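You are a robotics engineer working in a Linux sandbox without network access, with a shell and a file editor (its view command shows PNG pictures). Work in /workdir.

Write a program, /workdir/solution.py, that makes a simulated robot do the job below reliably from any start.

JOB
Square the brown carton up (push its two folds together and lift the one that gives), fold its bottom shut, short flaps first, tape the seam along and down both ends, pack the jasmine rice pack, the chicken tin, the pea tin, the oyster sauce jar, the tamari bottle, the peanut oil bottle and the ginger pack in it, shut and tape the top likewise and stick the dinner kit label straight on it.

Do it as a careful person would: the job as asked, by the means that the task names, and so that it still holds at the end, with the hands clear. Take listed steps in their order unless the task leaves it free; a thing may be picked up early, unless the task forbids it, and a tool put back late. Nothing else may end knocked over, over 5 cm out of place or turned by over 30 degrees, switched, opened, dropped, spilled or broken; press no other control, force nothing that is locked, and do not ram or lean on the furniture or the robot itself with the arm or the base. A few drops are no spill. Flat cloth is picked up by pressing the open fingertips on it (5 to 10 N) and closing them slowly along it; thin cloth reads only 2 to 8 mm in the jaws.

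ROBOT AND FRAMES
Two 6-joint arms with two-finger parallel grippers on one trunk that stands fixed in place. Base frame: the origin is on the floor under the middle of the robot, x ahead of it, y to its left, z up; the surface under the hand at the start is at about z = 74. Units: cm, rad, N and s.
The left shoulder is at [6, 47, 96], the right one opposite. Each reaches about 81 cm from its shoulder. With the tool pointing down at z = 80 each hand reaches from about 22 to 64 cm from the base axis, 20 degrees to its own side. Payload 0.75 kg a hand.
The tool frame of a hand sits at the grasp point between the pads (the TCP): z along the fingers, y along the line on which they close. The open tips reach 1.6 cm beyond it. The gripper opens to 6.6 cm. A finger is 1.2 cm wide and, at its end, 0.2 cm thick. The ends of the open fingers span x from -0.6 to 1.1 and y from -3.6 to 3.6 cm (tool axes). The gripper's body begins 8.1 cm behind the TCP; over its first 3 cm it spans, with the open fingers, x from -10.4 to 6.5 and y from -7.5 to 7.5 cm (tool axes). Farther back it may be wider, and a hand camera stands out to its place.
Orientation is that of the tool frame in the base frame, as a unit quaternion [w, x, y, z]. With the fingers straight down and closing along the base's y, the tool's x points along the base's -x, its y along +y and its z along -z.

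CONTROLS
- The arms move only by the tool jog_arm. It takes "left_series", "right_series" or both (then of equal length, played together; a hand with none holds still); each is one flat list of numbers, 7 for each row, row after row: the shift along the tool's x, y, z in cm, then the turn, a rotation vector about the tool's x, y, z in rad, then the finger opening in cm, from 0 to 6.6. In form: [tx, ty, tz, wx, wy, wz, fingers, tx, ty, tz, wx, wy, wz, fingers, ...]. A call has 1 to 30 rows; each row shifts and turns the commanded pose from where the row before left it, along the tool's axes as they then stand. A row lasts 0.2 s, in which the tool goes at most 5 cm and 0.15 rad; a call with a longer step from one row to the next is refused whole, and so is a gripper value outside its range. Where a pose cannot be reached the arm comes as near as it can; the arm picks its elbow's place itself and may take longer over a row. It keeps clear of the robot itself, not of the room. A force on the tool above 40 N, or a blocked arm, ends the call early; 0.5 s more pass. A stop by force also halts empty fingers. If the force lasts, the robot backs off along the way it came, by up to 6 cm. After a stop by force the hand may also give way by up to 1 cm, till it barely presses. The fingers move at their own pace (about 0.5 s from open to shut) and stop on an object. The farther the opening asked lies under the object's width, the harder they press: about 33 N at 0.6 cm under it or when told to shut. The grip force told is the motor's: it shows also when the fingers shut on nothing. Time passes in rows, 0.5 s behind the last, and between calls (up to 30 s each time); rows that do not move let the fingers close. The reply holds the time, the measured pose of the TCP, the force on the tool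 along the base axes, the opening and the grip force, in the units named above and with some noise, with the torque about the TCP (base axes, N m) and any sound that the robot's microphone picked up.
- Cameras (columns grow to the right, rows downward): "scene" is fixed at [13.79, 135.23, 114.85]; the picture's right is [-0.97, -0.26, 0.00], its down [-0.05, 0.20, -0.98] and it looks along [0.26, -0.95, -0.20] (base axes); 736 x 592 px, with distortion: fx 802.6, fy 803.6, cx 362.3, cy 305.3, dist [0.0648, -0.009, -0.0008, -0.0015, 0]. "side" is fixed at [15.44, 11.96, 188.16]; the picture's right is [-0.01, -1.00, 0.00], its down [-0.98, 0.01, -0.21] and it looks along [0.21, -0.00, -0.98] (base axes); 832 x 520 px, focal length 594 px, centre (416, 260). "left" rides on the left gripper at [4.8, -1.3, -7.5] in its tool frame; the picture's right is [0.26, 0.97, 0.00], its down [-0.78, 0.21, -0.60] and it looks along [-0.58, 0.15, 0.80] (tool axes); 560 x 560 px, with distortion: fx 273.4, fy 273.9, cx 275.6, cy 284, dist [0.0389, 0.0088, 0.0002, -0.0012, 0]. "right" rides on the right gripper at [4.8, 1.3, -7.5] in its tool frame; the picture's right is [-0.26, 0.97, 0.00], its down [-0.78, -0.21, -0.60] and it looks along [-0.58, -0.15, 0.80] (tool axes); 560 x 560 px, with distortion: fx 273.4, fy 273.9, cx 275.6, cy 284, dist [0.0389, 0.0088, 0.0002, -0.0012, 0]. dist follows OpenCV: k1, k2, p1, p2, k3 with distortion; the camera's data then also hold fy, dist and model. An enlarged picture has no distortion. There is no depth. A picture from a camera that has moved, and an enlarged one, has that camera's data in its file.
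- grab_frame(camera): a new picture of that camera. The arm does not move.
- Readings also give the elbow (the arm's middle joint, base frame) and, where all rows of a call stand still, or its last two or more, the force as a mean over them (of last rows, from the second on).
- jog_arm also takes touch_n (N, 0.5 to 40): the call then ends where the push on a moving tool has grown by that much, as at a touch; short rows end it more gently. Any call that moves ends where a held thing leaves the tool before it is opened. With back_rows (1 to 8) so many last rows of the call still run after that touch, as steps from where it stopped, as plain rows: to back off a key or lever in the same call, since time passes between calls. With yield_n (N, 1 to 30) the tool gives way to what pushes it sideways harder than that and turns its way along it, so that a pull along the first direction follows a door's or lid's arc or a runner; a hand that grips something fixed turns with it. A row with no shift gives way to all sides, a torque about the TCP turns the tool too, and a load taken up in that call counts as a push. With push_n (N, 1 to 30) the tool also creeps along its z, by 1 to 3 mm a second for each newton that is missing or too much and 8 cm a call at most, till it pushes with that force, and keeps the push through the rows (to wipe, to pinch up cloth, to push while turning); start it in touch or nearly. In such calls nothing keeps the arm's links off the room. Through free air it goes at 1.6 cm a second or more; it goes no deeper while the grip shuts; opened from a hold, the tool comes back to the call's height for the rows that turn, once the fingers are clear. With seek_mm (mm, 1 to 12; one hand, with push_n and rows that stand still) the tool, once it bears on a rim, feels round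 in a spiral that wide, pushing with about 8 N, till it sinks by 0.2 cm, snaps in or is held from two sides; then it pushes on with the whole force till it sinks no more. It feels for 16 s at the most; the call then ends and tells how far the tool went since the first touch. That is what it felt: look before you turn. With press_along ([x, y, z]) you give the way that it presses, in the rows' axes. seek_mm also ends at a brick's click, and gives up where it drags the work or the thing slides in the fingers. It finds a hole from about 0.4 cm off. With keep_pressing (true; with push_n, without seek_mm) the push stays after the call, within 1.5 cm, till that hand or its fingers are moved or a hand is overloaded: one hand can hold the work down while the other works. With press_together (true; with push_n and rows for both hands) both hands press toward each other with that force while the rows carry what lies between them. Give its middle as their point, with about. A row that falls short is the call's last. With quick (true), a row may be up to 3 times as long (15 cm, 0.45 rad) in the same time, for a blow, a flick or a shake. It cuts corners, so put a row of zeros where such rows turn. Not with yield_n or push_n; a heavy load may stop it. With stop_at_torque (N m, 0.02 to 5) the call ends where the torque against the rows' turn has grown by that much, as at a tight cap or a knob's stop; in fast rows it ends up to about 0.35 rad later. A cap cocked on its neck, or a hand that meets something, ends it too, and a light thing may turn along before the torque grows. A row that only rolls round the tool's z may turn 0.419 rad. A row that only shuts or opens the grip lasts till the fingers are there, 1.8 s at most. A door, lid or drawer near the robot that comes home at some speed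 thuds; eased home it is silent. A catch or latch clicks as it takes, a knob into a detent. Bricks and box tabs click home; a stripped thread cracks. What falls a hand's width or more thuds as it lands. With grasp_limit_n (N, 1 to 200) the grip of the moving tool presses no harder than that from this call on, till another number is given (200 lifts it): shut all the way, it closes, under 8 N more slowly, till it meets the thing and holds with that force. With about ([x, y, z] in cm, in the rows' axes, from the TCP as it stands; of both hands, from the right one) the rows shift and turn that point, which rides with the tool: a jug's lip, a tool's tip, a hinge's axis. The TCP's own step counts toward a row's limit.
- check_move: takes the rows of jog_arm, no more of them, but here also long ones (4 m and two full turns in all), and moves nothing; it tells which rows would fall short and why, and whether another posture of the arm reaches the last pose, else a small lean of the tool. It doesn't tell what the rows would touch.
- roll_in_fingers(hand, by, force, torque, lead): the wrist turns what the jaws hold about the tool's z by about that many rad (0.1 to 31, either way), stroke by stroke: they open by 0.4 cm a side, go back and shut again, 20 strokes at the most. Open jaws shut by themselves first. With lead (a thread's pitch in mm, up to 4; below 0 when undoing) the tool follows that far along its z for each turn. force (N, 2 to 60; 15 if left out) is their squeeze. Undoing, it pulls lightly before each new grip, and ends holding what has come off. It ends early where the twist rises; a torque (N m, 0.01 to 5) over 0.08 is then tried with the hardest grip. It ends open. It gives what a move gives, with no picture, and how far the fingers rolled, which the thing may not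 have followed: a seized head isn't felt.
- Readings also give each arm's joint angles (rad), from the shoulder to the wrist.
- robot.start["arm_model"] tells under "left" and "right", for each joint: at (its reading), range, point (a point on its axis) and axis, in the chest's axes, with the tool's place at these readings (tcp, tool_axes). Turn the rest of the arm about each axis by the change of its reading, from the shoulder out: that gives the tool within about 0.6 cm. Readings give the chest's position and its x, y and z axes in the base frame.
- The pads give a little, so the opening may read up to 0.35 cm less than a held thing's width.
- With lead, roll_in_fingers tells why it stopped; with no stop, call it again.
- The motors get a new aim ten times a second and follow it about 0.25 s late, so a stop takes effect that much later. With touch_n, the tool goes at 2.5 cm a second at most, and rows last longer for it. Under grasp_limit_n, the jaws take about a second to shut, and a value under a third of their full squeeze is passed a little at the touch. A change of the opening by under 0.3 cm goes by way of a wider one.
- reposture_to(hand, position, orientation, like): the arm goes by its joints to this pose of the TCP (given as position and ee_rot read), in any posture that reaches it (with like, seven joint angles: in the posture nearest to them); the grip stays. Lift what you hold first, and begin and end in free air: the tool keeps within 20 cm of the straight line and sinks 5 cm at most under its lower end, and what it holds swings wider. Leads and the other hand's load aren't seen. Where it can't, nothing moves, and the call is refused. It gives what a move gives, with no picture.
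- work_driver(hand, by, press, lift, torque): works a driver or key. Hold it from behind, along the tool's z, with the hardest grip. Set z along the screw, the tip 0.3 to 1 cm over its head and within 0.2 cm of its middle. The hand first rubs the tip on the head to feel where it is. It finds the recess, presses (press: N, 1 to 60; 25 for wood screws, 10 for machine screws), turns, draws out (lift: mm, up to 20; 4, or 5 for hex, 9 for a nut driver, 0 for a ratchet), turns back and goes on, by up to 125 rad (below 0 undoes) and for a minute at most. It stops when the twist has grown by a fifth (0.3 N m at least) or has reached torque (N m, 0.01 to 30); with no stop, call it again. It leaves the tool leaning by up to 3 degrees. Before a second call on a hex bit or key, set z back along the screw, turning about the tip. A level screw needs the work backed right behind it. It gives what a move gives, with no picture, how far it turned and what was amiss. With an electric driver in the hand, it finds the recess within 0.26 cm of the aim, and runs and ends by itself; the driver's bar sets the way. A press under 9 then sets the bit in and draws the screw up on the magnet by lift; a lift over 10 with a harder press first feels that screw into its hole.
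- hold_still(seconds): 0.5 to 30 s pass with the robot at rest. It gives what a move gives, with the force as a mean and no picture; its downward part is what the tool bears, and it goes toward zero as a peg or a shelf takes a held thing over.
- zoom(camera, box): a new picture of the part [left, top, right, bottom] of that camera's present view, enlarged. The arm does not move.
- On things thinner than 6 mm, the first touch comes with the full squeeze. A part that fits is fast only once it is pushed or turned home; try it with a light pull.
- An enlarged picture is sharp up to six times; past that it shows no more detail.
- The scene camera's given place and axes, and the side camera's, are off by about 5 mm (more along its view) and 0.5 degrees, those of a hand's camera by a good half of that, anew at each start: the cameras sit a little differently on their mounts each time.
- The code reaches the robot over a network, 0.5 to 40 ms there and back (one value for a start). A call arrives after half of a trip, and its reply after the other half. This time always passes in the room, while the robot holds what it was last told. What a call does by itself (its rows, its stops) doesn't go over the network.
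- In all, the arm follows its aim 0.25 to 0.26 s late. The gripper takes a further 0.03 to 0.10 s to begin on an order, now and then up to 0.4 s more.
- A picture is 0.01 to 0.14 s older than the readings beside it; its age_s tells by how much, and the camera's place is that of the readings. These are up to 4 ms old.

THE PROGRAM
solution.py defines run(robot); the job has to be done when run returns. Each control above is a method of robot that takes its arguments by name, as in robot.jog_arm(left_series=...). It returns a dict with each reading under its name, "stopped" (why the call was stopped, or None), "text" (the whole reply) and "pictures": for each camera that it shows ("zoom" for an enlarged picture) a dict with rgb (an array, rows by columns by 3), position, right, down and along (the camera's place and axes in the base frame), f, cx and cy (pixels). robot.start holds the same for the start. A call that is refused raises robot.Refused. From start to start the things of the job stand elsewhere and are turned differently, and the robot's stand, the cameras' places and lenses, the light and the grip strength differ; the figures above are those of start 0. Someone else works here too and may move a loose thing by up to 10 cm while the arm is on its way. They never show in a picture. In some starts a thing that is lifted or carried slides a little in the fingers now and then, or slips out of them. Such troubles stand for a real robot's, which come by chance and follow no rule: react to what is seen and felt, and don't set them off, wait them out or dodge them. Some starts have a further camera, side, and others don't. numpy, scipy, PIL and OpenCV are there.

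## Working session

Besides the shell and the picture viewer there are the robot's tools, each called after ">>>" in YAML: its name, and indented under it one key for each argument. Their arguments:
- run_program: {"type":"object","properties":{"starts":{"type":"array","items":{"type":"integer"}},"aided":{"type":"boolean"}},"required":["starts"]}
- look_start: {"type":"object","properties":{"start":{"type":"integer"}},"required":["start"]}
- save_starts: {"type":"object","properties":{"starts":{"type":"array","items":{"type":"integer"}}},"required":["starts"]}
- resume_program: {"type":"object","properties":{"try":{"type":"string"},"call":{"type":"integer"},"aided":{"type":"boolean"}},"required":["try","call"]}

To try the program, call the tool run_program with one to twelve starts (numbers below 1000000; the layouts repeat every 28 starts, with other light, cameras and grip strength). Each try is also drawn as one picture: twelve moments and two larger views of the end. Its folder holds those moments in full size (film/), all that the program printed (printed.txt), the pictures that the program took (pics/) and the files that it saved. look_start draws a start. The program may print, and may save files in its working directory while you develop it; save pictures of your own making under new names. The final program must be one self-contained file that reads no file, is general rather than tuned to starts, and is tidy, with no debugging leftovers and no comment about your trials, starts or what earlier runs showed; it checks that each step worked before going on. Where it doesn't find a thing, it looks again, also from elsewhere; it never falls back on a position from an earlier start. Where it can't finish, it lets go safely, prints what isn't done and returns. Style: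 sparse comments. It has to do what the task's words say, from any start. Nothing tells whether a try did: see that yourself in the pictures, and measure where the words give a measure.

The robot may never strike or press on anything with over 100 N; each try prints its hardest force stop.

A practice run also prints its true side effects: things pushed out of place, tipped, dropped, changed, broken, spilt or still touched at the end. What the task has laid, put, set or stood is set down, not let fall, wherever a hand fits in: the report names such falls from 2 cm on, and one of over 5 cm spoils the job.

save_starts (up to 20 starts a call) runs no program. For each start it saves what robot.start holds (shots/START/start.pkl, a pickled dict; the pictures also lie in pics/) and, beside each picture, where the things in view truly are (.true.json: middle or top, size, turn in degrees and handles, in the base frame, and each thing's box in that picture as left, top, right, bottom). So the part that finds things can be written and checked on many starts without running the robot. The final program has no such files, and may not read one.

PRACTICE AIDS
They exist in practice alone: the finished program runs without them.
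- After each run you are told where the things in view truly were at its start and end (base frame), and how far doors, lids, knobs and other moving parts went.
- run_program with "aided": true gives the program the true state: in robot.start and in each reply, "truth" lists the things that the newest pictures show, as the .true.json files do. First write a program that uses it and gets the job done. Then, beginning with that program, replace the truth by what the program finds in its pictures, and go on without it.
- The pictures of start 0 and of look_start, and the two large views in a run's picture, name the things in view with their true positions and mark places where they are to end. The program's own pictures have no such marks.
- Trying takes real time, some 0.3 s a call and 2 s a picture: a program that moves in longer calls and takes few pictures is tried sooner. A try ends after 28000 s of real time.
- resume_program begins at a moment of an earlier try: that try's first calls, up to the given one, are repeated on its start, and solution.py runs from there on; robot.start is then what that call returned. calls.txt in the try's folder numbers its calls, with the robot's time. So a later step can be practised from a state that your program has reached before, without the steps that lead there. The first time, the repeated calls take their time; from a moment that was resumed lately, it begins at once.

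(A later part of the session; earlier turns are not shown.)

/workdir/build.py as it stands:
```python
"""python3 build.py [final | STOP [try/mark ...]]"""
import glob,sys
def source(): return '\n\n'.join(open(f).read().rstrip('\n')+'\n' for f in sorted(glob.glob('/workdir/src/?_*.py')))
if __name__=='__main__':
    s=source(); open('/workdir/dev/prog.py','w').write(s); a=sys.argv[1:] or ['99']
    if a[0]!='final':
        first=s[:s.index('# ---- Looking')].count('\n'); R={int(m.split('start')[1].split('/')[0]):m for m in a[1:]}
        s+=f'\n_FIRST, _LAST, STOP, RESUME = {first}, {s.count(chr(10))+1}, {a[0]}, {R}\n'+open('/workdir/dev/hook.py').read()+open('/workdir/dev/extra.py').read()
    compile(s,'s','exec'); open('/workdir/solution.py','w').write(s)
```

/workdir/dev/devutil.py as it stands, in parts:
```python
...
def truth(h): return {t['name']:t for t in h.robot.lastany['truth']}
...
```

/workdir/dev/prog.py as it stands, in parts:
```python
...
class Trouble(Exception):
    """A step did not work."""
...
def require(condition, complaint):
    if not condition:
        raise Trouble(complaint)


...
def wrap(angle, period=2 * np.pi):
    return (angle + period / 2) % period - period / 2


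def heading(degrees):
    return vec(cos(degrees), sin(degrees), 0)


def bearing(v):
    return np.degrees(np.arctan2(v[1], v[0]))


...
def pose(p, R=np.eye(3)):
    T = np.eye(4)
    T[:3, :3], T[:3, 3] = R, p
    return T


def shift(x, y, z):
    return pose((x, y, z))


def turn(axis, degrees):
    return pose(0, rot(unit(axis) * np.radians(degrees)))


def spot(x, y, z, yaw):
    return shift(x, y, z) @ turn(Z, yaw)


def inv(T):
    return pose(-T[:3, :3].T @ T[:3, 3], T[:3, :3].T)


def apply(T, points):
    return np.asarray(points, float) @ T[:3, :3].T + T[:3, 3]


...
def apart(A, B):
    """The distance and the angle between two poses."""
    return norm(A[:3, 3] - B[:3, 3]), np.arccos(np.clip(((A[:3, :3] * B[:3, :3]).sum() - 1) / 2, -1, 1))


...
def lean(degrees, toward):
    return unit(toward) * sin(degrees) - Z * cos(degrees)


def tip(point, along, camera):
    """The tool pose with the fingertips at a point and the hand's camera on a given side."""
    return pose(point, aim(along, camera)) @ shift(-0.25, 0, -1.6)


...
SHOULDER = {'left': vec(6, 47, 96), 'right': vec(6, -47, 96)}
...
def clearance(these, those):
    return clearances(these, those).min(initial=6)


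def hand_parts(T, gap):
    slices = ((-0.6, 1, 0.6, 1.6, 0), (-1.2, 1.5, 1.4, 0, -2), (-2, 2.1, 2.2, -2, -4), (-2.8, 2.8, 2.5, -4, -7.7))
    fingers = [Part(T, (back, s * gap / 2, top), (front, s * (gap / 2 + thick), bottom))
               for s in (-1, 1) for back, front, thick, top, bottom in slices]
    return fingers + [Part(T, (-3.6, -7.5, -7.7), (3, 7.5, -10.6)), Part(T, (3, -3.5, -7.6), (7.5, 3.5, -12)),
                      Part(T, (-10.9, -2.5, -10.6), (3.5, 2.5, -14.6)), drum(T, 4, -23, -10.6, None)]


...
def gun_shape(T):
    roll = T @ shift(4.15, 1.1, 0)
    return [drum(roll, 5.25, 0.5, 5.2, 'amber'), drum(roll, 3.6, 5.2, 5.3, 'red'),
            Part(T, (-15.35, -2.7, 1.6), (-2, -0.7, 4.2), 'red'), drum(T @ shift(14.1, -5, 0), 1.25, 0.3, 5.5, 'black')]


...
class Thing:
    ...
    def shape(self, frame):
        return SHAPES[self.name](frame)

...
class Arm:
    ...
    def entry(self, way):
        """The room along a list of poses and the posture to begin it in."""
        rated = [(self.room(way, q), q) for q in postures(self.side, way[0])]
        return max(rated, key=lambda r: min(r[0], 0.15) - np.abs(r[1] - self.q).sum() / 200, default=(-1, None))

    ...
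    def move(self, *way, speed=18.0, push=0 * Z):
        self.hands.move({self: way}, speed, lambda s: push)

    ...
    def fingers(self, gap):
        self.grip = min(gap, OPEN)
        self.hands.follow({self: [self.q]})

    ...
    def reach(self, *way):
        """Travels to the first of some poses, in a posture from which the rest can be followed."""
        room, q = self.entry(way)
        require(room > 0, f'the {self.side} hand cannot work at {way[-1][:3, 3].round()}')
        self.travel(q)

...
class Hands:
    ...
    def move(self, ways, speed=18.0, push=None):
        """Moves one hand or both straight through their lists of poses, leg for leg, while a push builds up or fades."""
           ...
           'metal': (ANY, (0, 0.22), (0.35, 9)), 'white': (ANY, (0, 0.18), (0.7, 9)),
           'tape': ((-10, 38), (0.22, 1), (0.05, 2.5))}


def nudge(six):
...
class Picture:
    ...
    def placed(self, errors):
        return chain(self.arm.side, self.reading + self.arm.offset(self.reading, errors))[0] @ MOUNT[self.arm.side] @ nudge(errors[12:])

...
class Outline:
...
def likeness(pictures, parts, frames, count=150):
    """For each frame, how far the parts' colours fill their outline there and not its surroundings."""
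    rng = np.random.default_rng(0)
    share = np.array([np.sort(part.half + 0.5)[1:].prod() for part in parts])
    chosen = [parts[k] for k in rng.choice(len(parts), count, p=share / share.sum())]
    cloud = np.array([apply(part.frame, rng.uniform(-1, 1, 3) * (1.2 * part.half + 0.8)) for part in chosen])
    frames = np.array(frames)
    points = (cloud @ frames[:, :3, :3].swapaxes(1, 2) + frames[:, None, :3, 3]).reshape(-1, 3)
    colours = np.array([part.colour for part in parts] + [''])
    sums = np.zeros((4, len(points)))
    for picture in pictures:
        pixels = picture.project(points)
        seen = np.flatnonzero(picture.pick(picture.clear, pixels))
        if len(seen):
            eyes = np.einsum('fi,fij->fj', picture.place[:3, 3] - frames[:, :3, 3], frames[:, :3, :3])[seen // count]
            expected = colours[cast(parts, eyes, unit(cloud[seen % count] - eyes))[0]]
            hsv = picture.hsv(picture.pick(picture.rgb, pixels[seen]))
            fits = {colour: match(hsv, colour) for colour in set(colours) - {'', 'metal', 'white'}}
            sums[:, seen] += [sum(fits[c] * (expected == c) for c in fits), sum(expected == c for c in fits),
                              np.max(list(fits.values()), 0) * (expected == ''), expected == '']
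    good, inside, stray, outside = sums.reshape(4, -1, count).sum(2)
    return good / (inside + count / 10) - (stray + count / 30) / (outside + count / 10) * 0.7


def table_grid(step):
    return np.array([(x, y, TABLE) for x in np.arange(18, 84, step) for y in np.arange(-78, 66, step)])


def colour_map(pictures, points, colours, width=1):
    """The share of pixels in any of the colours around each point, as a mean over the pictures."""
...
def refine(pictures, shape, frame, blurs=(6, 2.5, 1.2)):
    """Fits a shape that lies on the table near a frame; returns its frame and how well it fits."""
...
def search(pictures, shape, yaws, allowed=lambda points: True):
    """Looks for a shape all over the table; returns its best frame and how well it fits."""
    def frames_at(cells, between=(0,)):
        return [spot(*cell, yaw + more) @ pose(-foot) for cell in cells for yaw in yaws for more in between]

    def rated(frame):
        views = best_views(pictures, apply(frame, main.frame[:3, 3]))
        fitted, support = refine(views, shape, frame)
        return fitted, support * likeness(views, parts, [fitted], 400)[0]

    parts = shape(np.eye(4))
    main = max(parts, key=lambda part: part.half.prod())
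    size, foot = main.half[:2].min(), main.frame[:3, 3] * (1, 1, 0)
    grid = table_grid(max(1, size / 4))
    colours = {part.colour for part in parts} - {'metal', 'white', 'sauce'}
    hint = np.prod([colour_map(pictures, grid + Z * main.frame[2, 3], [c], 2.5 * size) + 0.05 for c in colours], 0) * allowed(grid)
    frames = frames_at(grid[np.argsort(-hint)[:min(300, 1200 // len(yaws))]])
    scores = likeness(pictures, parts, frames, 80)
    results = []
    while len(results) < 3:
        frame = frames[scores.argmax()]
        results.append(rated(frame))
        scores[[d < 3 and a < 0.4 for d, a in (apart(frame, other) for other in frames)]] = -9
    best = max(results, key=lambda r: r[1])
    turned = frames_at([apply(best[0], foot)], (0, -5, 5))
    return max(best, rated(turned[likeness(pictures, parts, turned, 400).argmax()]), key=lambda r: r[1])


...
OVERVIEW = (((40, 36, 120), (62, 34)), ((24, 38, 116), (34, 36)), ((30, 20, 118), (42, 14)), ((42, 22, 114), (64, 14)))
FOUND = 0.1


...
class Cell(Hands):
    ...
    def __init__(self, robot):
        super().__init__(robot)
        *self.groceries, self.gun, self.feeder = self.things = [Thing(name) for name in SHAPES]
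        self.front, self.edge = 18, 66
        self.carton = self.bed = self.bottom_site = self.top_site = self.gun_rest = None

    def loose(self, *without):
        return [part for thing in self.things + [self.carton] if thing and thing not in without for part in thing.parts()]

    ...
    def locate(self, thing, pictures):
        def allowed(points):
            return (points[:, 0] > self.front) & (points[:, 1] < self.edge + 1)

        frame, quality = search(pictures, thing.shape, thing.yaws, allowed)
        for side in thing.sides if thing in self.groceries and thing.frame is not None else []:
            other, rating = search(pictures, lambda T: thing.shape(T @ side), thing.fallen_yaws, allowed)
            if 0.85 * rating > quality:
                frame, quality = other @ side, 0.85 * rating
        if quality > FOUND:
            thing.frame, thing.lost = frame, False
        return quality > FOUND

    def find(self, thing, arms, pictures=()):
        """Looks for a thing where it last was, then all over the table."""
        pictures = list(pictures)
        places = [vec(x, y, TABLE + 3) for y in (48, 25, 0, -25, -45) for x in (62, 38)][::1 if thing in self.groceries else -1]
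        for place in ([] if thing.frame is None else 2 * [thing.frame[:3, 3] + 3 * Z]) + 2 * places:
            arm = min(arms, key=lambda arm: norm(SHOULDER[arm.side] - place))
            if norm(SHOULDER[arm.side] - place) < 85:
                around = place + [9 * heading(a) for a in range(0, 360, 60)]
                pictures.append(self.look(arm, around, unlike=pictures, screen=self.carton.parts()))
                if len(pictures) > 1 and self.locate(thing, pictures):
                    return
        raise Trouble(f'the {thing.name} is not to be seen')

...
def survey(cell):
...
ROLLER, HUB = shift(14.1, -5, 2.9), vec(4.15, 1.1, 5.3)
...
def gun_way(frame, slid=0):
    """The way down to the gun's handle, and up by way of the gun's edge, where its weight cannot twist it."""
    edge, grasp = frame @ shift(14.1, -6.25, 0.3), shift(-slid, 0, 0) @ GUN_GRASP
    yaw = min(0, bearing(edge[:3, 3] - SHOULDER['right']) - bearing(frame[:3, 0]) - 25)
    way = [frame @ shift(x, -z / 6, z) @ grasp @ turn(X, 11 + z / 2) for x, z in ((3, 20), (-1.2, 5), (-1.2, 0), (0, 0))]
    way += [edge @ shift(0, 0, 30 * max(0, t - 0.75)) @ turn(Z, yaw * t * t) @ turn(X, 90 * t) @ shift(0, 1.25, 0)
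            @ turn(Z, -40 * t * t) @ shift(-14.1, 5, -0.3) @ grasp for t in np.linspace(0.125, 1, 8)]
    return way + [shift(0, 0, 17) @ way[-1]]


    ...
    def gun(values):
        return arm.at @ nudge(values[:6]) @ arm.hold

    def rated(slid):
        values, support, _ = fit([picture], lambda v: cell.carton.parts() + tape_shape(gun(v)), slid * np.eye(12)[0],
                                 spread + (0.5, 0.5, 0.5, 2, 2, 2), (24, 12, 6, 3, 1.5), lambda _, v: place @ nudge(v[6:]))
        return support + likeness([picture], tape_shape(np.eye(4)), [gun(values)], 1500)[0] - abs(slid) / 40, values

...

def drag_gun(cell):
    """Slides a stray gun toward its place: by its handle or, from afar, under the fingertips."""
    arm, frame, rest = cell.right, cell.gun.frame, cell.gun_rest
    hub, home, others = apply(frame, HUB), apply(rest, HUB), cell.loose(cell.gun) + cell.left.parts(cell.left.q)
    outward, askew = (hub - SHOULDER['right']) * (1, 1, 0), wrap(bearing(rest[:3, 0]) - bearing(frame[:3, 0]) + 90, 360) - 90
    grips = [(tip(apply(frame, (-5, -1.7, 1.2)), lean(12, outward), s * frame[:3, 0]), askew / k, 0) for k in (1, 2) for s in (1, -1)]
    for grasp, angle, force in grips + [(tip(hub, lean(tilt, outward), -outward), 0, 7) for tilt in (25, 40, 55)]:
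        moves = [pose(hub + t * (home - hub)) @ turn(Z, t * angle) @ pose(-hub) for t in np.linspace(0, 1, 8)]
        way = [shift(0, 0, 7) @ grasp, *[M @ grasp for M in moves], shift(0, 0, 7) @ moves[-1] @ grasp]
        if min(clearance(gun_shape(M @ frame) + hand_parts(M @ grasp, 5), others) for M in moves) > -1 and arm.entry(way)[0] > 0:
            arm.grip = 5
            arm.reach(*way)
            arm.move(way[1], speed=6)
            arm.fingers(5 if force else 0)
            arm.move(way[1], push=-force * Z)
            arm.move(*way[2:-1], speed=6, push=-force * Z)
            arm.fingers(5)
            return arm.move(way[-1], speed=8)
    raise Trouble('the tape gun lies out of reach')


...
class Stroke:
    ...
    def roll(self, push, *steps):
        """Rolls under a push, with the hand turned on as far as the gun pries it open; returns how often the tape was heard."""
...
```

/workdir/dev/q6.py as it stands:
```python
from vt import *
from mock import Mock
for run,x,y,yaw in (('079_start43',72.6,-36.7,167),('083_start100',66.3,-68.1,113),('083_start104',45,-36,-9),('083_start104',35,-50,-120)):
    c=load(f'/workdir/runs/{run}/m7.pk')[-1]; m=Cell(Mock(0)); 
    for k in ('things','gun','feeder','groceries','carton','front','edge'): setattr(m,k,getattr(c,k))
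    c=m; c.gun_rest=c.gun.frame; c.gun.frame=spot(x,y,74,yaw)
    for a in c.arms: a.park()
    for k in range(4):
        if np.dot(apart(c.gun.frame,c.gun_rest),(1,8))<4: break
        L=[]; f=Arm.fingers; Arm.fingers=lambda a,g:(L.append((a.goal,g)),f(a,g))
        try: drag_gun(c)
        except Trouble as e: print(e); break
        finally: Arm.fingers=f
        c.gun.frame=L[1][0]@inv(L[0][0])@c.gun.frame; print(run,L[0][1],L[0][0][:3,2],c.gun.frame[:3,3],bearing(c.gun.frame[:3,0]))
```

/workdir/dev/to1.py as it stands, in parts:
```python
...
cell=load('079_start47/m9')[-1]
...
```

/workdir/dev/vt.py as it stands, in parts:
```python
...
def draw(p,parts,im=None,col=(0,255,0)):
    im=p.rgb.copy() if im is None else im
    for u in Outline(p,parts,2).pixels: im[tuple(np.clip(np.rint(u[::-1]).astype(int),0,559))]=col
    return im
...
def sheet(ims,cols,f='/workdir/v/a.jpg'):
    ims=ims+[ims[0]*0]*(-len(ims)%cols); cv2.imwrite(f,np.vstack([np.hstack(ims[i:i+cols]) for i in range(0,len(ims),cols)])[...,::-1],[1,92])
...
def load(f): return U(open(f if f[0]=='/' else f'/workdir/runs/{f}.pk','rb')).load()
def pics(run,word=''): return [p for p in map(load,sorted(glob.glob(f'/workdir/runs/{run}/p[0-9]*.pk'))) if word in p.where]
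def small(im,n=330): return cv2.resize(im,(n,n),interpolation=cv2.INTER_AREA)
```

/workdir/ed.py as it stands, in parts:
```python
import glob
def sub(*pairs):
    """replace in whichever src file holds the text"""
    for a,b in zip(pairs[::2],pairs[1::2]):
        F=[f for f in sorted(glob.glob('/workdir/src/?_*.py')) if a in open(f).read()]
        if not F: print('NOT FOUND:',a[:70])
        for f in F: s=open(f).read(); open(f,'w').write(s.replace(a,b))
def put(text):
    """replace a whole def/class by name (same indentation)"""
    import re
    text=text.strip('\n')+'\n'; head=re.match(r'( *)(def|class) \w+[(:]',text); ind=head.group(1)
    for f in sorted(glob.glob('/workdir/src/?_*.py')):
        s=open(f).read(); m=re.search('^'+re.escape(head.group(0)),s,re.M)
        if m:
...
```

View /workdir/v/a.jpg

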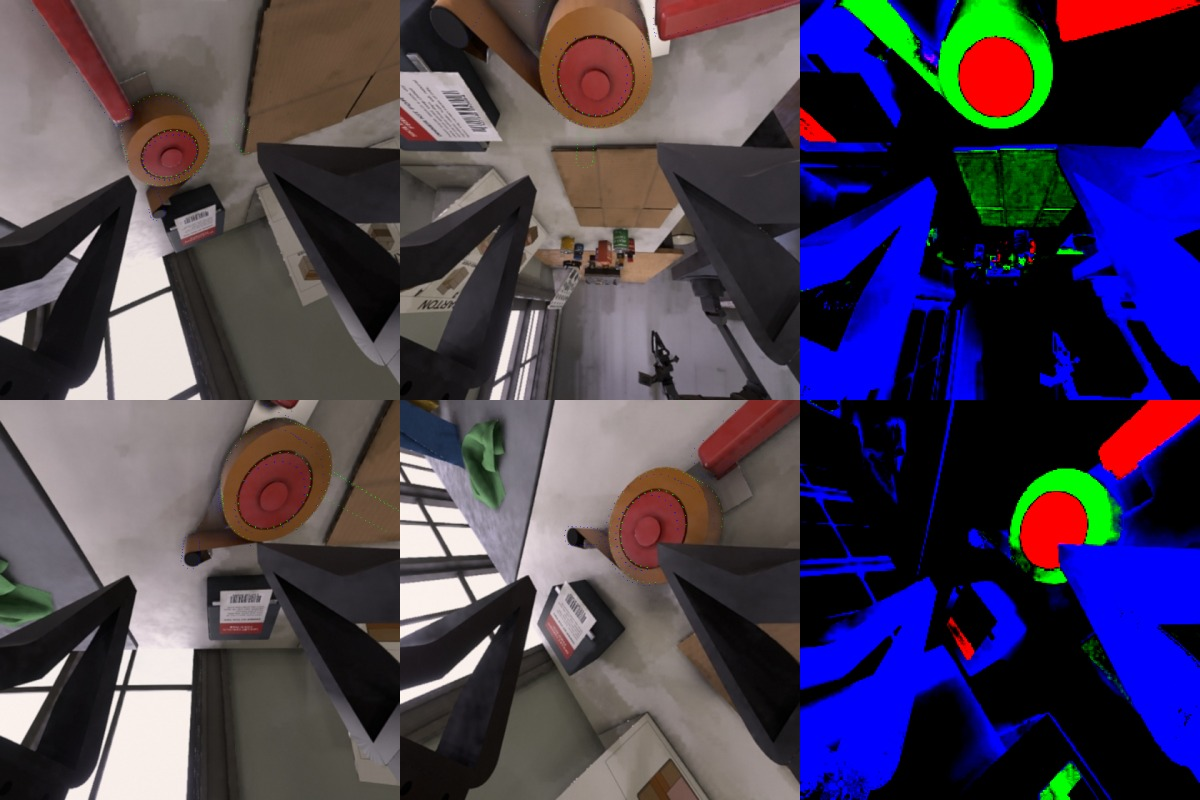

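```bash
cd /workdir && cat > /tmp/e.py <<'E'
from ed import *
sub("""    parts = shape(np.eye(4))
    main = max""","""    def whole(frames):
        return 1 + np.mean([likeness(pictures, [part], frames) for part in parts], 0)

    parts = shape(np.eye(4))
    main = max""",
"rated(turned[likeness(pictures, parts, turned, 400).argmax()]), key=lambda r: r[1])","rated(turned[whole(turned).argmax()]), key=lambda r: r[1] * whole(r[:1])[0])",
"        self.front, self.edge = 18, 66\n","        self.gun.sides, self.feeder.sides = ON_EDGE, []\n        self.front, self.edge = 18, 66\n",
"for side in thing.sides if thing in self.groceries and thing.frame is not None else []:","for side in [] if thing.frame is None else thing.sides:",
"FOUND = 0.1\n","ON_EDGE = [shift(0, 0, 5.2) @ turn(Y, pitch) @ turn(X, -90) @ shift(-4.15, -1.1, -2.9) for pitch in (49, -20)]\nFOUND = 0.1\n",
"[9 * heading(a) for","[(17 if thing is self.gun else 9) * heading(a) for",
"    edge, grasp = frame @","    require(frame[2, 2] > 0.5, 'the tape gun does not lie flat')\n    edge, grasp = frame @")
put('''
def drag_gun(cell):
    arm, frame, others = cell.right, cell.gun.frame, cell.loose(cell.gun) + cell.left.parts(cell.left.q)
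    for touch, gap, force, offset, angle in gun_drags(frame, cell.gun_rest):
        frames = [pose(t * offset) @ frame @ pose(HUB) @ turn(Z, t * angle) @ pose(-HUB) for t in np.linspace(0, 1, 8)]
        way = [T @ inv(frame) @ touch for T in frames]
        free = all(clearance(gun_shape(T) + hand_parts(hand, gap), others) > -1 for T, hand in zip(frames, way))
        way = [shift(0, 0, 7) @ way[0], *way, shift(0, 0, 7) @ way[-1]]
        if free and arm.entry(way)[0] > 0:
            arm.grip = gap
            arm.reach(*way)
            arm.move(touch, speed=6)
            arm.fingers(gap if force else 0)
            arm.move(touch, push=-force * Z)
            arm.move(*way[2:-1], speed=6, push=-force * Z)
            arm.fingers(gap)
            return arm.move(way[-1], speed=8)
    raise Trouble('the tape gun lies out of reach')
''')
sub("def drag_gun(cell):",'''def gun_drags(frame, rest):
    """Tool pose, gap, push, shift and turn of each way to lay a stray gun flat, or to slide it home by its handle or its roll."""
    hub, face = apply(frame, HUB), frame[:3, 2]
    home, outward = apply(rest, HUB) - hub, (hub - SHOULDER['right']) * (1, 1, 0)
    if face[2] < 0.5:
        return [(tip(hub + 2.5 * face + 3.7 * Z, lean(tilt, outward), -outward), 0, 0, -9 * face, 0) for tilt in (10, 30, 50)]
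    askew = wrap(bearing(rest[:3, 0]) - bearing(frame[:3, 0]) + 90, 360) - 90
    handles = [tip(apply(frame, (-5, -1.7, 1.2)), lean(12, outward), s * frame[:3, 0]) for s in (1, -1)]
    return ([(T, 5, 0, home, angle) for angle in (askew, askew / 2) for T in handles]
            + [(tip(hub, lean(tilt, outward), -outward), 5, 7, home, 0) for tilt in (25, 40, 55)])


def drag_gun(cell):''')
E
python3 /tmp/e.py; cd dev; cat > q4.py <<'E'
from vt import *
ims=[]
def test(run,Q):
    c=Q[-1].arm.hands; c.gun.sides=ON_EDGE; t0=time.time(); S=[]; o=prog.search
    def s(*a): r=o(*a); S.append(round(float(r[1]),2)); return r
    prog.search=s; ok=c.locate(c.gun,Q); prog.search=o; t=[p.truth['red tape gun'] for p in Q if 'red tape gun' in p.truth][-1:]
    print(run,[p.n for p in Q],ok,S,apply(c.gun.frame,(0,0,2.9)).round(1),round(bearing(c.gun.frame[:3,0])),[(x['centre'],x['yaw'],x['tilt']) for x in t],round(time.time()-t0))
P=pics('085_start2','find')
for k in range(0,12,2): test(2,P[k:k+2])
for r in (0,1,16,45):
    P=[p for p in pics(f'085_start{r}','find') if p.n>88][:12]
    for k in (2,3,6): test(r,P[:k])
test(104,[p for p in pics('083_start104') if p.n>=668])
E
python3 q4.py
```

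```text
2 [94, 97] True [0.37, 0.03, 0.01] [ 53.  -40.9  76.9] -38 [([53.7, -41.3, 76.9], -37.0, 0)] 1
2 [100, 103] True [0.41, 0.06, 0.02] [ 52.9 -40.8  76.9] -38 [([53.7, -41.3, 76.9], -37.0, 0)] 1
2 [113, 116] True [0.4, 0.05, 0.04] [ 50.4 -48.9  76.9] 9 [([51.0, -49.1, 76.9], 9.0, 0)] 1
2 [126, 129] True [0.36, 0.04, 0.0] [ 49.5 -43.4  76.9] -23 [([50.2, -43.8, 76.9], -22.0, 0)] 1
2 [139, 142] True [0.36, 0.04, 0.04] [ 49.9 -45.7  76.9] -24 [([50.5, -46.0, 76.9], -23.0, 0)] 2
2 [152, 155] True [0.46, 0.03, 0.0] [ 50.4 -48.8  76.9] 9 [([51.0, -48.9, 76.9], 10.0, 0)] 2
0 [97, 100] True [0.04, 0.32, 0.02] [ 58.2 -35.9  83.1] 98 [([58.6, -35.7, 82.7], 100.0, 90)] 1
0 [97, 100, 103] True [0.04, 0.34, 0.02] [ 58.3 -35.9  83.1] 98 [([58.6, -35.7, 82.7], 100.0, 90)] 2
0 [97, 100, 103, 106, 109, 112] True [0.02, 0.31, 0.2] [ 58.3 -35.8  83.1] 99 [([58.6, -35.7, 82.7], 100.0, 90)] 3
1 [93, 96] False [0.01, 0.0, -0.0] [ 50.3 -47.2  77.2] 1 [([60.0, -55.3, 82.7], -35.0, 90)] 1
1 [93, 96, 99] True [0.02, 0.22, 0.06] [ 58.9 -55.4  83.1] -36 [([60.0, -55.3, 82.7], -35.0, 90)] 2
1 [93, 96, 99, 102, 105, 108] True [0.02, 0.17, 0.02] [ 60.1 -56.4  83.1] -34 [([61.1, -56.3, 82.8], -31.0, 90)] 3
16 [92, 95] False [0.01, 0.01, 0.07] [ 45.7 -49.1  77.2] 14 [([43.8, -54.6, 78.9], -13.0, 90)] 1
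16 [92, 95, 98] False [0.02, 0.02, 0.04] [ 45.7 -49.1  77.2] 14 [([43.8, -54.6, 78.9], -13.0, 90)] 2
16 [92, 95, 98, 101, 104, 107] False [0.01, 0.01, 0.04] [ 45.7 -49.1  77.2] 14 [([43.8, -54.6, 78.9], -13.0, 90)] 2
45 [99, 102] False [0.0, 0.01, 0.04] [ 44.8 -32.6  77.2] 7 [([34.7, -32.2, 78.5], -25.0, 90)] 1
45 [99, 102, 105] False [0.0, 0.04, 0.09] [ 44.8 -32.6  77.2] 7 [([34.7, -32.2, 78.5], -25.0, 90)] 2
45 [99, 102, 105, 108, 111, 114] True [0.01, 0.11, 0.17] [ 34.4 -31.7  78.8] -26 [([34.7, -32.2, 78.5], -25.0, 90)] 2
104 [668, 671] True [0.32, 0.05, 0.04] [ 45.1 -36.2  76.9] -9 [] 1
```

```bash
cd /workdir/dev; cat > q5.py <<'E'
from vt import *
ims=[]
for r in (16,45):
    P=[p for p in pics(f'085_start{r}','find') if p.n>88][:4]; t=[p.truth['red tape gun'] for p in P if 'red tape gun' in p.truth][0]
    T=spot(0,0,74,t['yaw'])@ON_EDGE[1]; T=pose((t['centre']-apply(T,(0,0,2.9)))*(1,1,0))@T
    f,s=refine(P,gun_shape,T); print(s,likeness(P,gun_shape(np.eye(4)),[T,f],400),f[:3,3]-T[:3,3])
    ims+=[small(draw(p,gun_shape(f)),300) for p in P]
sheet(ims,4)
E
python3 q5.py
```

```text
0.4402024793911333 [0.36 0.46] [-1.02  0.17  0.  ]
0.30884313268807817 [0.32 0.39] [-0.24  0.44  0.  ]
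```

View /workdir/v/a.jpg

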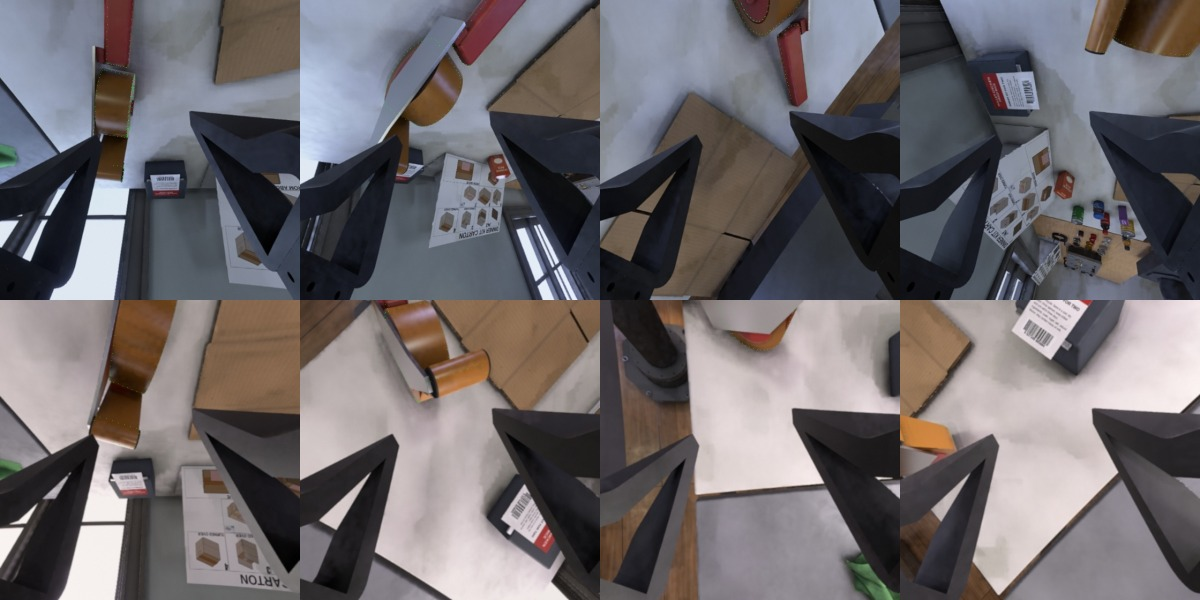

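```bash
cd /workdir && cat > /tmp/e.py <<'E'
from ed import *
sub("colours = {part.colour for part in parts} - {'metal', 'white', 'sauce'}","colours = {part.colour for part in parts if apart(part.frame, main.frame)[0] < 9} - {'metal', 'white', 'sauce'}")
E
python3 /tmp/e.py; cd dev; python3 q4.py | cut -c1-150; cat > q7.py <<'E'
from vt import *
import sys
for d in sorted(glob.glob('/workdir/runs/083_start*')+glob.glob('/workdir/runs/081_start*'))[int(sys.argv[1])::2]:
    P=pics(d.split('/')[-1],'calibrate')
    if not P or not os.path.exists(d+'/m1.pk'): continue
    c=load(d+'/m1.pk')[-1]; P=P[-22:]
    for p in P: p.place=p.placed(getattr(c,p.arm.side).errors)
    o=[]
    for t in c.things:
        F=t.frame; t.frame=None; ok=c.locate(t,P)
        o.append('--' if not ok else '%.1f/%d'%(apart(F,t.frame)[0],0 if t.round else abs(wrap(bearing(F[:3,0])-bearing(t.frame[:3,0]),180 if t in c.groceries else 360))))
    print(d[-3:],*o,flush=True)
E
python3 q7.py 0 > /tmp/a0 & sleep 3; python3 q7.py 1 > /tmp/a1; wait; cat /tmp/a0 /tmp/a1; python3 q6.py
```

```text
2 [94, 97] True [0.37, 0.03, 0.01] [ 53.  -40.9  76.9] -38 [([53.7, -41.3, 76.9], -37.0, 0)] 1
2 [100, 103] True [0.41, 0.06, 0.02] [ 52.9 -40.8  76.9] -38 [([53.7, -41.3, 76.9], -37.0, 0)] 1
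2 [113, 116] True [0.4, 0.05, 0.04] [ 50.4 -48.9  76.9] 9 [([51.0, -49.1, 76.9], 9.0, 0)] 1
2 [126, 129] True [0.36, 0.04, 0.0] [ 49.5 -43.4  76.9] -23 [([50.2, -43.8, 76.9], -22.0, 0)] 1
2 [139, 142] True [0.36, 0.04, 0.04] [ 49.9 -45.7  76.9] -24 [([50.5, -46.0, 76.9], -23.0, 0)] 1
2 [152, 155] True [0.46, 0.03, 0.0] [ 50.4 -48.8  76.9] 9 [([51.0, -48.9, 76.9], 10.0, 0)] 1
0 [97, 100] True [0.05, 0.32, 0.23] [ 58.2 -35.9  83.1] 98 [([58.6, -35.7, 82.7], 100.0, 90)] 1
0 [97, 100, 103] True [0.05, 0.34, 0.19] [ 58.3 -35.9  83.1] 98 [([58.6, -35.7, 82.7], 100.0, 90)] 2
0 [97, 100, 103, 106, 109, 112] True [0.02, 0.31, 0.2] [ 58.3 -35.8  83.1] 99 [([58.6, -35.7, 82.7], 100.0, 90)] 3
1 [93, 96] True [0.03, 0.18, 0.02] [ 58.9 -55.4  83.1] -36 [([60.0, -55.3, 82.7], -35.0, 90)] 1
1 [93, 96, 99] True [0.02, 0.23, 0.07] [ 58.9 -55.4  83.1] -36 [([60.0, -55.3, 82.7], -35.0, 90)] 2
1 [93, 96, 99, 102, 105, 108] True [0.02, 0.18, 0.05] [ 60.1 -56.5  83.1] -34 [([61.1, -56.3, 82.8], -31.0, 90)] 3
16 [92, 95] True [0.01, 0.04, 0.17] [ 42.8 -54.5  78.8] -13 [([43.8, -54.6, 78.9], -13.0, 90)] 1
16 [92, 95, 98] True [0.02, 0.07, 0.22] [ 42.8 -54.4  78.8] -14 [([43.8, -54.6, 78.9], -13.0, 90)] 2
16 [92, 95, 98, 101, 104, 107] True [0.01, 0.08, 0.21] [ 42.8 -54.4  78.8] -14 [([43.8, -54.6, 78.9], -13.0, 90)] 3
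45 [99, 102] False [0.0, 0.01, 0.04] [ 44.8 -32.6  77.2] 7 [([34.7, -32.2, 78.5], -25.0, 90)] 1
45 [99, 102, 105] False [0.0, 0.04, 0.09] [ 44.8 -32.6  77.2] 7 [([34.7, -32.2, 78.5], -25.0, 90)] 2
45 [99, 102, 105, 108, 111, 114] True [0.01, 0.11, 0.17] [ 34.4 -31.7  78.8] -26 [([34.7, -32.2, 78.5], -25.0, 90)] 2
104 [668, 671] True [0.32, 0.05, 0.01] [ 45.1 -36.2  76.9] -9 [] 1
079_start43 5 [ 0.42  0.07 -0.91] [ 54.14 -32.05  74.  ] 166.99999999988458
079_start43 0 [ 0.2   0.07 -0.98] [ 45.87 -33.78  74.  ] 6.9075612357476786
083_start100 5 [ 0.4  -0.12 -0.91] [ 46.78 -53.15  74.  ] 112.99999999999717
083_start100 0 [ 0.21 -0.01 -0.98] [ 40.4  -51.85  74.  ] 14.34250664263961
083_start104 0 [ 0.2   0.05 -0.98] [ 40.04 -33.82  74.  ] 9.553683286785914
083_start104 0 [ 0.2  -0.05 -0.98] [ 40.04 -33.82  74.  ] 9.5536833226124Traceback (most recent call last):
  File "/workdir/dev/q7.py", line 10, in <module>
    F=t.frame; t.frame=None; ok=c.locate(t,P)
                                ~~~~~~~~^^^^^
  File "/workdir/dev/prog.py", line 1083, in locate
    frame, quality = search(pictures, thing.shape, thing.yaws, allowed)
                     ~~~~~~^^^^^^^^^^^^^^^^^^^^^^^^^^^^^^^^^^^^^^^^^^^^
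  File "/workdir/dev/prog.py", line 959, in search
    return max(best, rated(turned[whole(turned).argmax()]), key=lambda r: r[1] * whole(r[:1])[0])
                                  ~~~~~^^^^^^^^
  File "/workdir/dev/prog.py", line 942, in whole
    return 1 + np.mean([likeness(pictures, [part], frames) for part in parts], 0)
                        ~~~~~~~~^^^^^^^^^^^^^^^^^^^^^^^^^^
  File "/workdir/dev/prog.py", line 894, in likeness
    np.max(list(fits.values()), 0) * (expected == ''), expected == '']
    ~~~~~~^^^^^^^^^^^^^^^^^^^^^^^^
    return _wrapreduction(a, np.maximum, 'max', axis, None, out,
                          keepdims=keepdims, initial=initial, where=where)
    return ufunc.reduce(obj, axis, dtype, out, **passkwargs)
           ~~~~~~~~~~~~^^^^^^^^^^^^^^^^^^^^^^^^^^^^^^^^^^^^^
ValueError: zero-size array to reduction operation maximum which has no identity
Traceback (most recent call last):
  File "/workdir/dev/q7.py", line 10, in <module>
    F=t.frame; t.frame=None; ok=c.locate(t,P)
                                ~~~~~~~~^^^^^
  File "/workdir/dev/prog.py", line 1083, in locate
    frame, quality = search(pictures, thing.shape, thing.yaws, allowed)
                     ~~~~~~^^^^^^^^^^^^^^^^^^^^^^^^^^^^^^^^^^^^^^^^^^^^
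  File "/workdir/dev/prog.py", line 959, in search
    return max(best, rated(turned[whole(turned).argmax()]), key=lambda r: r[1] * whole(r[:1])[0])
                                  ~~~~~^^^^^^^^
  File "/workdir/dev/prog.py", line 942, in whole
    return 1 + np.mean([likeness(pictures, [part], frames) for part in parts], 0)
                        ~~~~~~~~^^^^^^^^^^^^^^^^^^^^^^^^^^
  File "/workdir/dev/prog.py", line 894, in likeness
    np.max(list(fits.values()), 0) * (expected == ''), expected == '']
    ~~~~~~^^^^^^^^^^^^^^^^^^^^^^^^
ValueError: zero-size array to reduction operation maximum which has no identity
```

```bash
cd /workdir && cat > /tmp/e.py <<'E'
from ed import *
sub("- {'metal', 'white', 'sauce'}","- PLAIN - {'sauce'}","set(colours) - {'', 'metal', 'white'}","set(colours) - PLAIN",
"[part], frames) for part in parts], 0)","[part], frames) for part in parts if part.colour not in PLAIN], 0)",
"(0.22, 1), (0.05, 2.5))}\n","(0.22, 1), (0.05, 2.5))}\nPLAIN = {'', 'metal', 'white'}\n")
E
python3 /tmp/e.py; cd dev; python3 q7.py 0 > /tmp/a0 & sleep 3; python3 q7.py 1 > /tmp/a1; wait; cat /tmp/a0 /tmp/a1; sed -i 's/^for run,x,y,yaw in .*/for run,x,y,yaw,k in (("079_start43",62,-36,100,0),("083_start100",60,-55,-35,0),("083_start100",47,-55,-13,1),("083_start104",38,-34,-25,1),("083_start104",45,-50,170,1)):/; s/c.gun.frame=spot(x,y,74,yaw)/c.gun.frame=spot(x,y,74,yaw)@ON_EDGE[k]/; s/for k in range(4)/for k in range(1)/' q6.py; python3 q6.py
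```

```text
t43 0.0/0 0.0/0 0.0/0 0.0/0 0.0/0 0.0/0 0.0/0 0.0/0 0.0/0
t55 0.0/0 0.0/0 0.0/0 0.0/0 0.0/0 0.0/0 0.0/0 0.0/0 0.1/0
t59 0.0/0 0.0/0 0.1/0 0.0/0 0.0/0 0.0/0 0.0/0 0.0/0 0.0/0
t62 0.0/0 0.0/0 0.0/0 0.0/0 0.0/0 0.0/0 0.0/0 0.0/0 0.0/0
t64 0.0/0 0.0/0 0.0/0 0.0/0 0.0/0 0.0/0 0.0/0 0.0/0 0.0/0
t72 0.0/0 0.0/0 0.0/0 0.0/0 0.0/0 0.0/0 0.0/0 0.2/1 0.0/0
100 0.0/0 0.0/0 0.0/0 0.0/0 0.0/0 0.0/0 0.0/0 0.0/0 0.0/0
102 0.0/0 0.0/0 0.0/0 0.0/0 0.0/0 0.0/0 0.0/0 0.0/0 --
104 0.0/0 0.0/0 0.0/0 0.0/0 0.0/0 0.0/0 0.5/0 0.0/0 0.0/0
106 0.0/0 0.0/0 0.0/0 0.0/0 0.0/0 0.0/0 0.7/3 0.0/0 0.0/0
t96 0.1/1 0.1/0 0.0/0 0.0/0 0.0/0 0.0/0 0.0/0 0.1/0 0.0/0
t98 0.0/0 0.0/0 0.0/0 0.0/0 0.0/0 0.0/0 0.0/0 0.0/0 0.0/0
t47 0.0/1 0.0/0 0.0/0 0.0/0 0.0/0 0.0/0 0.0/0 0.0/0 0.0/0
t58 0.0/0 0.0/0 0.0/0 0.0/0 0.0/0 0.0/0 0.0/0 0.0/0 0.0/0
t60 0.0/0 0.0/0 0.0/0 0.0/0 0.0/0 0.0/0 0.0/0 0.0/0 0.0/0
t63 0.0/0 0.0/0 0.2/0 0.0/0 0.0/0 0.0/0 0.1/3 0.0/0 0.0/0
t65 0.0/0 0.2/0 0.0/0 0.0/0 0.0/0 0.0/0 0.0/0 0.0/0 0.0/0
t81 0.0/0 0.0/0 0.0/0 0.0/0 0.0/0 0.0/0 0.0/0 0.0/0 0.0/0
101 0.0/0 0.0/0 0.0/0 0.0/0 0.0/0 0.0/0 0.0/0 0.0/0 0.0/0
103 0.0/0 0.0/0 0.0/0 0.0/0 0.0/0 0.0/0 0.0/0 0.0/0 0.0/0
105 0.1/0 0.0/0 0.0/0 0.0/0 0.0/0 0.0/0 0.0/0 0.0/0 0.0/0
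107 0.0/0 0.0/0 0.0/0 0.0/0 0.1/0 0.0/0 0.0/0 0.1/0 0.0/0
t97 0.0/0 0.0/0 0.0/0 0.0/0 0.0/0 0.0/0 0.0/0 0.1/0 0.0/0
t99 0.0/0 0.0/0 0.0/0 0.0/0 0.0/0 0.0/0 0.0/0 0.0/0 0.1/0
Traceback (most recent call last):
  File "/workdir/dev/q6.py", line 6, in <module>
    c=m; c.gun_rest=c.gun.frame; c.gun.frame=spot(x,y,74,yaw)@ON_EDGE[k]
                                                              ~~~~~~~^^^
TypeError: list indices must be integers or slices, not str
```

```bash
cd /workdir/dev; grep -c "survey.*find" ../runs/083_start102/moves.txt; sed -i 's/yaw,k in/yaw,kk in/; s/ON_EDGE\[k\]/ON_EDGE[kk]/' q6.py; python3 q6.py; cd ..; sed -n '/^def shut_bottom/,/^def turn_over/p' src/g_carton.py | head -30
```

```text
0
the tape gun lies out of reach
083_start100 0 [ 0.17 -0.02 -0.98] [ 51.62 -63.66  83.05] -34.99999999998287
083_start100 0 [ 0.17 -0.02 -0.98] [ 40.16 -65.63  78.81] -13.0000000000039
083_start104 0 [ 0.16  0.07 -0.98] [ 29.1  -42.98  78.81] -24.999999999972076
083_start104 0 [ 0.17 -0.02 -0.98] [ 51.28 -39.02  78.81] 169.99999999983723
def shut_bottom(cell):
    def folding(s, angle, off=0.5, x=-2.5):
        return on_flap(carton, 2 - s, angle, (off, -s * x, 6 - angle / 90), lean(46 - angle / 15, -s * Y), -Y)

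    def steadying():
        T = on_flap(carton, LEFT, carton.upper[LEFT], (0, 5, 6.4), lean(20, X), X)
        return [(T @ shift(0, 0, -4), 4.5), (T, 4.5)]

    carton, left, right = cell.carton, cell.left, cell.right
    fold_short_flap(cell, left)
    for count in tries(3, 'a short flap stands up again'):
        take_flap(cell, left, steadying)
        if not count:
            right.fingers(4)
            right.back(6)
        fold_short_flap(cell, right)
        left.fingers(4)
        left.back(4)
        left.park()
        if cell.flaps_down(cell.measure(right, 2, 10), (FAR, NEAR), (10, 35, 55)) and carton.upper[FAR] > 83 - 4 * count:
            break
        right.park()
    for _ in tries(3, 'the long flaps do not stay down'):
        for arm in cell.arms:
            arm.grip = OPEN
            arm.reach(shift(0, 0, 1) @ folding(arm.sign, 0, 4), folding(arm.sign, 0), folding(arm.sign, 91))
        cell.both(lambda s: [folding(s, 0, 2.5)])
        cell.both(lambda s: [folding(s, angle) for angle in range(0, 86 + 7 * s, 13)], 6)
        left.move(left.goal, push=-4 * Z)
        right.move(folding(-1, 78, x=5), folding(-1, 91, x=5), speed=6)
```

```bash
cd /workdir/dev; cat > q5.py <<'E'
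from vt import *
P=pics('083_start102','calibrate'); c=load('083_start102/m1')[-1]
for p in P: p.place=p.placed(getattr(c,p.arm.side).errors)
t=c.feeder; print(t.frame[:2,3],bearing(t.frame[:3,0]))
for lo in (-78,-66):
    f,q=search(P,t.shape,t.yaws,lambda p:(p[:,0]>c.front)&(p[:,1]<c.edge+1)&(p[:,1]>lo)); print(f[:2,3],bearing(f[:3,0]),q)
g=table_grid(1.36); h=np.prod([colour_map(P,g+Z*3.6,[k],13)+.05 for k in ('black','red')],0)*((g[:,0]>c.front)&(g[:,1]<c.edge+1)); o=np.argsort(-h)[:200:10]; print(np.c_[g[o,:2],100*h[o]].T)
E
python3 q5.py
```

```text
[ 66.72 -43.05] 3.9837958849003203
[ 74.91 -42.41] -175.66854210592624 0.09006465475024052
[ 74.91 -42.41] -175.66854210592624 0.09006465475024052
[[ 34.32  35.68  32.96  34.32  80.56  75.12  81.92  32.96  83.28  71.04  81.92  72.4   28.88  31.6   71.04  22.08  23.44  34.32  28.88  27.52]
 [-48.08 -49.44 -49.44 -72.56 -45.36 -41.28 -48.08 -45.36 -45.36 -41.28 -42.64 -44.   -76.64 -69.84 -39.92 -71.2  -68.48 -53.52 -72.56 -73.92]
 [  5.1    4.42   4.33   4.21   3.98   3.91   3.85   3.75   3.67   3.61   3.53   3.47   3.45   3.38   3.36   3.33   3.28   3.26   3.21   3.18]]
```

```bash
cd /workdir && cat > /tmp/e.py <<'E'
from ed import *
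sub("""    colours = {part.colour for part in parts if apart(part.frame, main.frame)[0] < 9} - PLAIN - {'sauce'}
    hint = np.prod([colour_map(pictures, grid + Z * main.frame[2, 3], [c], 2.5 * size) + 0.05 for c in colours], 0) * allowed(grid)
""","""    marks = {p.colour: p.frame[2, 3] for p in parts if p.colour not in PLAIN | {'sauce'} and apart(p.frame, main.frame)[0] < 9}
    hint = np.prod([colour_map(pictures, grid + z * Z, [c], 2.5 * size) + 0.05 for c, z in marks.items()], 0) * allowed(grid)
""","self.gun.sides, self.feeder.sides = ON_EDGE, []","self.gun.sides, self.feeder.sides, self.feeder.yaws = ON_EDGE, [], range(-60, 61, 15)")
E
python3 /tmp/e.py; cd dev; cat > q7.py <<'E'
from vt import *
import sys
S=[]; o_=prog.search
def s(*a): r=o_(*a); S.append(r[1]); return r
prog.search=s
for d in sorted(glob.glob('/workdir/runs/08[135]_start*')+glob.glob('/workdir/runs/079_start*'))[int(sys.argv[1])::2]:
    P=pics(d.split('/')[-1],'calibrate')
    if not P or not os.path.exists(d+'/m1.pk'): continue
    c=load(d+'/m1.pk')[-1]; P=P[-22:]; c.feeder.yaws=range(-60,61,15)
    for p in P: p.place=p.placed(getattr(c,p.arm.side).errors)
    o=[]
    for t in c.things:
        F=t.frame; t.frame=None; ok=c.locate(t,P)
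        e=(99,99) if not ok else (apart(F,t.frame)[0],0 if t.round else abs(wrap(bearing(F[:3,0])-bearing(t.frame[:3,0]),180 if t in c.groceries else 360)))
        o.append('%d'%(100*S[-1])+('(%.1f/%d)'%e if e[0]>.4 or e[1]>3 else ''))
    print(d[-3:],*o,flush=True)
E
python3 q7.py 0 > /tmp/a0 & sleep 3; python3 q7.py 1 > /tmp/a1; wait; paste /tmp/a0 /tmp/a1; python3 q4.py | cut -c1-70 | awk '{printf "%s | ", $0}' | sed -E 's/\[[0-9, ]+\] //g'
```

```text
t29 53 43 40 38 55 47 53 33 46(0.4/0)	t38 66 47 40 42 70 53 57 48 64
t42 49 45 48 67 63 32 50 49 62	t43 69 23 35 51 54 61 59 42 60
t45 67 34 34 35 54 53 55 36 35	t47 66 33 30 51 71 38 50 47 45
t52 65 35 36 62 69 58 29 47 49	t55 63 44 43 53 66 51 35 61 62
t56 55 44 43 57 64 59 62 48 51	t69 38 38 35 43 53 47 62 41 62
t74 42 18 39 48 41 56 48 34 31	t82 56 42 42 30 71 59 50 44 39
t43 71 23 34 52 54 61 60 42 66	t47 68 33 31 51 70 41 50 47 48
t55 58 42 45 59 67 47 38 54 65	t58 58 38 38 60 60 53 42 41 64
t59 40 35 33 51 60 31 52 49 59	t60 57 40 46 19 76 58 17 52 59
t62 63 42 43 56 73 52 35 38 65	t63 35 30 33 57 61 49 50(0.1/3) 38 66
t64 32 39 32 36 64 52 29 34 67	t65 45 43 30 54 72 48 59 43 46
t72 68 30 35 53 56 19 45 28 36	t81 66 43 38 60 56 54 56 31 46
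100 61 29 25 46 51 23 37 25 32	101 64 39 39 51 59 49 55 36 42
102 47 21 38 52 42 55 51 30 48	103 63 36 40 60 72 48 48 41 46
104 58 41 38 45 62 34 17(0.5/0) 50 52	105 60 41 42 50 56 60 64 55 66
106 56 21 37 59 58 54 10(0.7/3) 38 75	107 51 35 40 61 60 55 41 21 52
t96 61 39 31 44 64 57 54 39 65	t97 25 40 47 36 58 50 59 38 50
t98 37 34 40 60 60 31 53 46 54	t99 71 23 39 53 65 61 57 52 68
rt0 54 35 46 54 52 50 23 52 62	rt1 48 42 37 39 57 48 57 46 68
t16 71 28 37 60 61 30 66 28 50	rt2 55 38 31 59 58 47 37 36 54
t43 64 22 38 54 48 59 60 47 64	t45 64 36 30 48 61 50 57 39 38
2 True [0.37, 0.03, 0.01] [ 53.  -40.9  76.9] -38 [([53.7, -4 | 2 True [0.41, 0.06, 0.02] [ 52.9 -40.8  76.9] -38 [([53.7,  | 2 True [0.4, 0.05, 0.04] [ 50.4 -48.9  76.9] 9 [([51.0, -49 | 2 True [0.36, 0.04, 0.0] [ 49.5 -43.4  76.9] -23 [([50.2, - | 2 True [0.36, 0.04, 0.04] [ 49.9 -45.7  76.9] -24 [([50.5,  | 2 True [0.46, 0.03, 0.0] [ 50.4 -48.8  76.9] 9 [([51.0, -48 | 0 True [0.05, 0.32, 0.23] [ 58.2 -35.9  83.1] 98 [([58.6, -3 | 0 True [0.05, 0.34, 0.19] [ 58.3 -35.9  83.1] 98 [([58. | 0 True [0.02, 0.31, 0.2] [ 58.3 -35.8  8 | 1 True [0.02, 0.18, 0.02] [ 58.9 -55.4  83.1] -36 [([60.0, -5 | 1 True [0.02, 0.23, 0.07] [ 58.9 -55.4  83.1] -36 [([60.0 | 1 True [0.02, 0.18, 0.05] [ 60.1 -56.5  83 | 16 True [0.01, 0.04, 0.17] [ 42.8 -54.5  78.8] -13 [([43.8, - | 16 True [0.02, 0.07, 0.22] [ 42.8 -54.4  78.8] -14 [([43. | 16 True [0.01, 0.08, 0.21] [ 42.8 -54.4  7 | 45 False [0.0, 0.01, 0.04] [ 44.8 -32.6  77.2] 7 [([34.7, -3 | 45 False [0.0, 0.04, 0.09] [ 44.8 -32.6  77.2] 7 [([34. | 45 True [0.01, 0.11, 0.17] [ 34.4 -31.7  | 104 True [0.32, 0.05, 0.01] [ 45.1 -36.2  76.9] -9 [] 1 | 
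```

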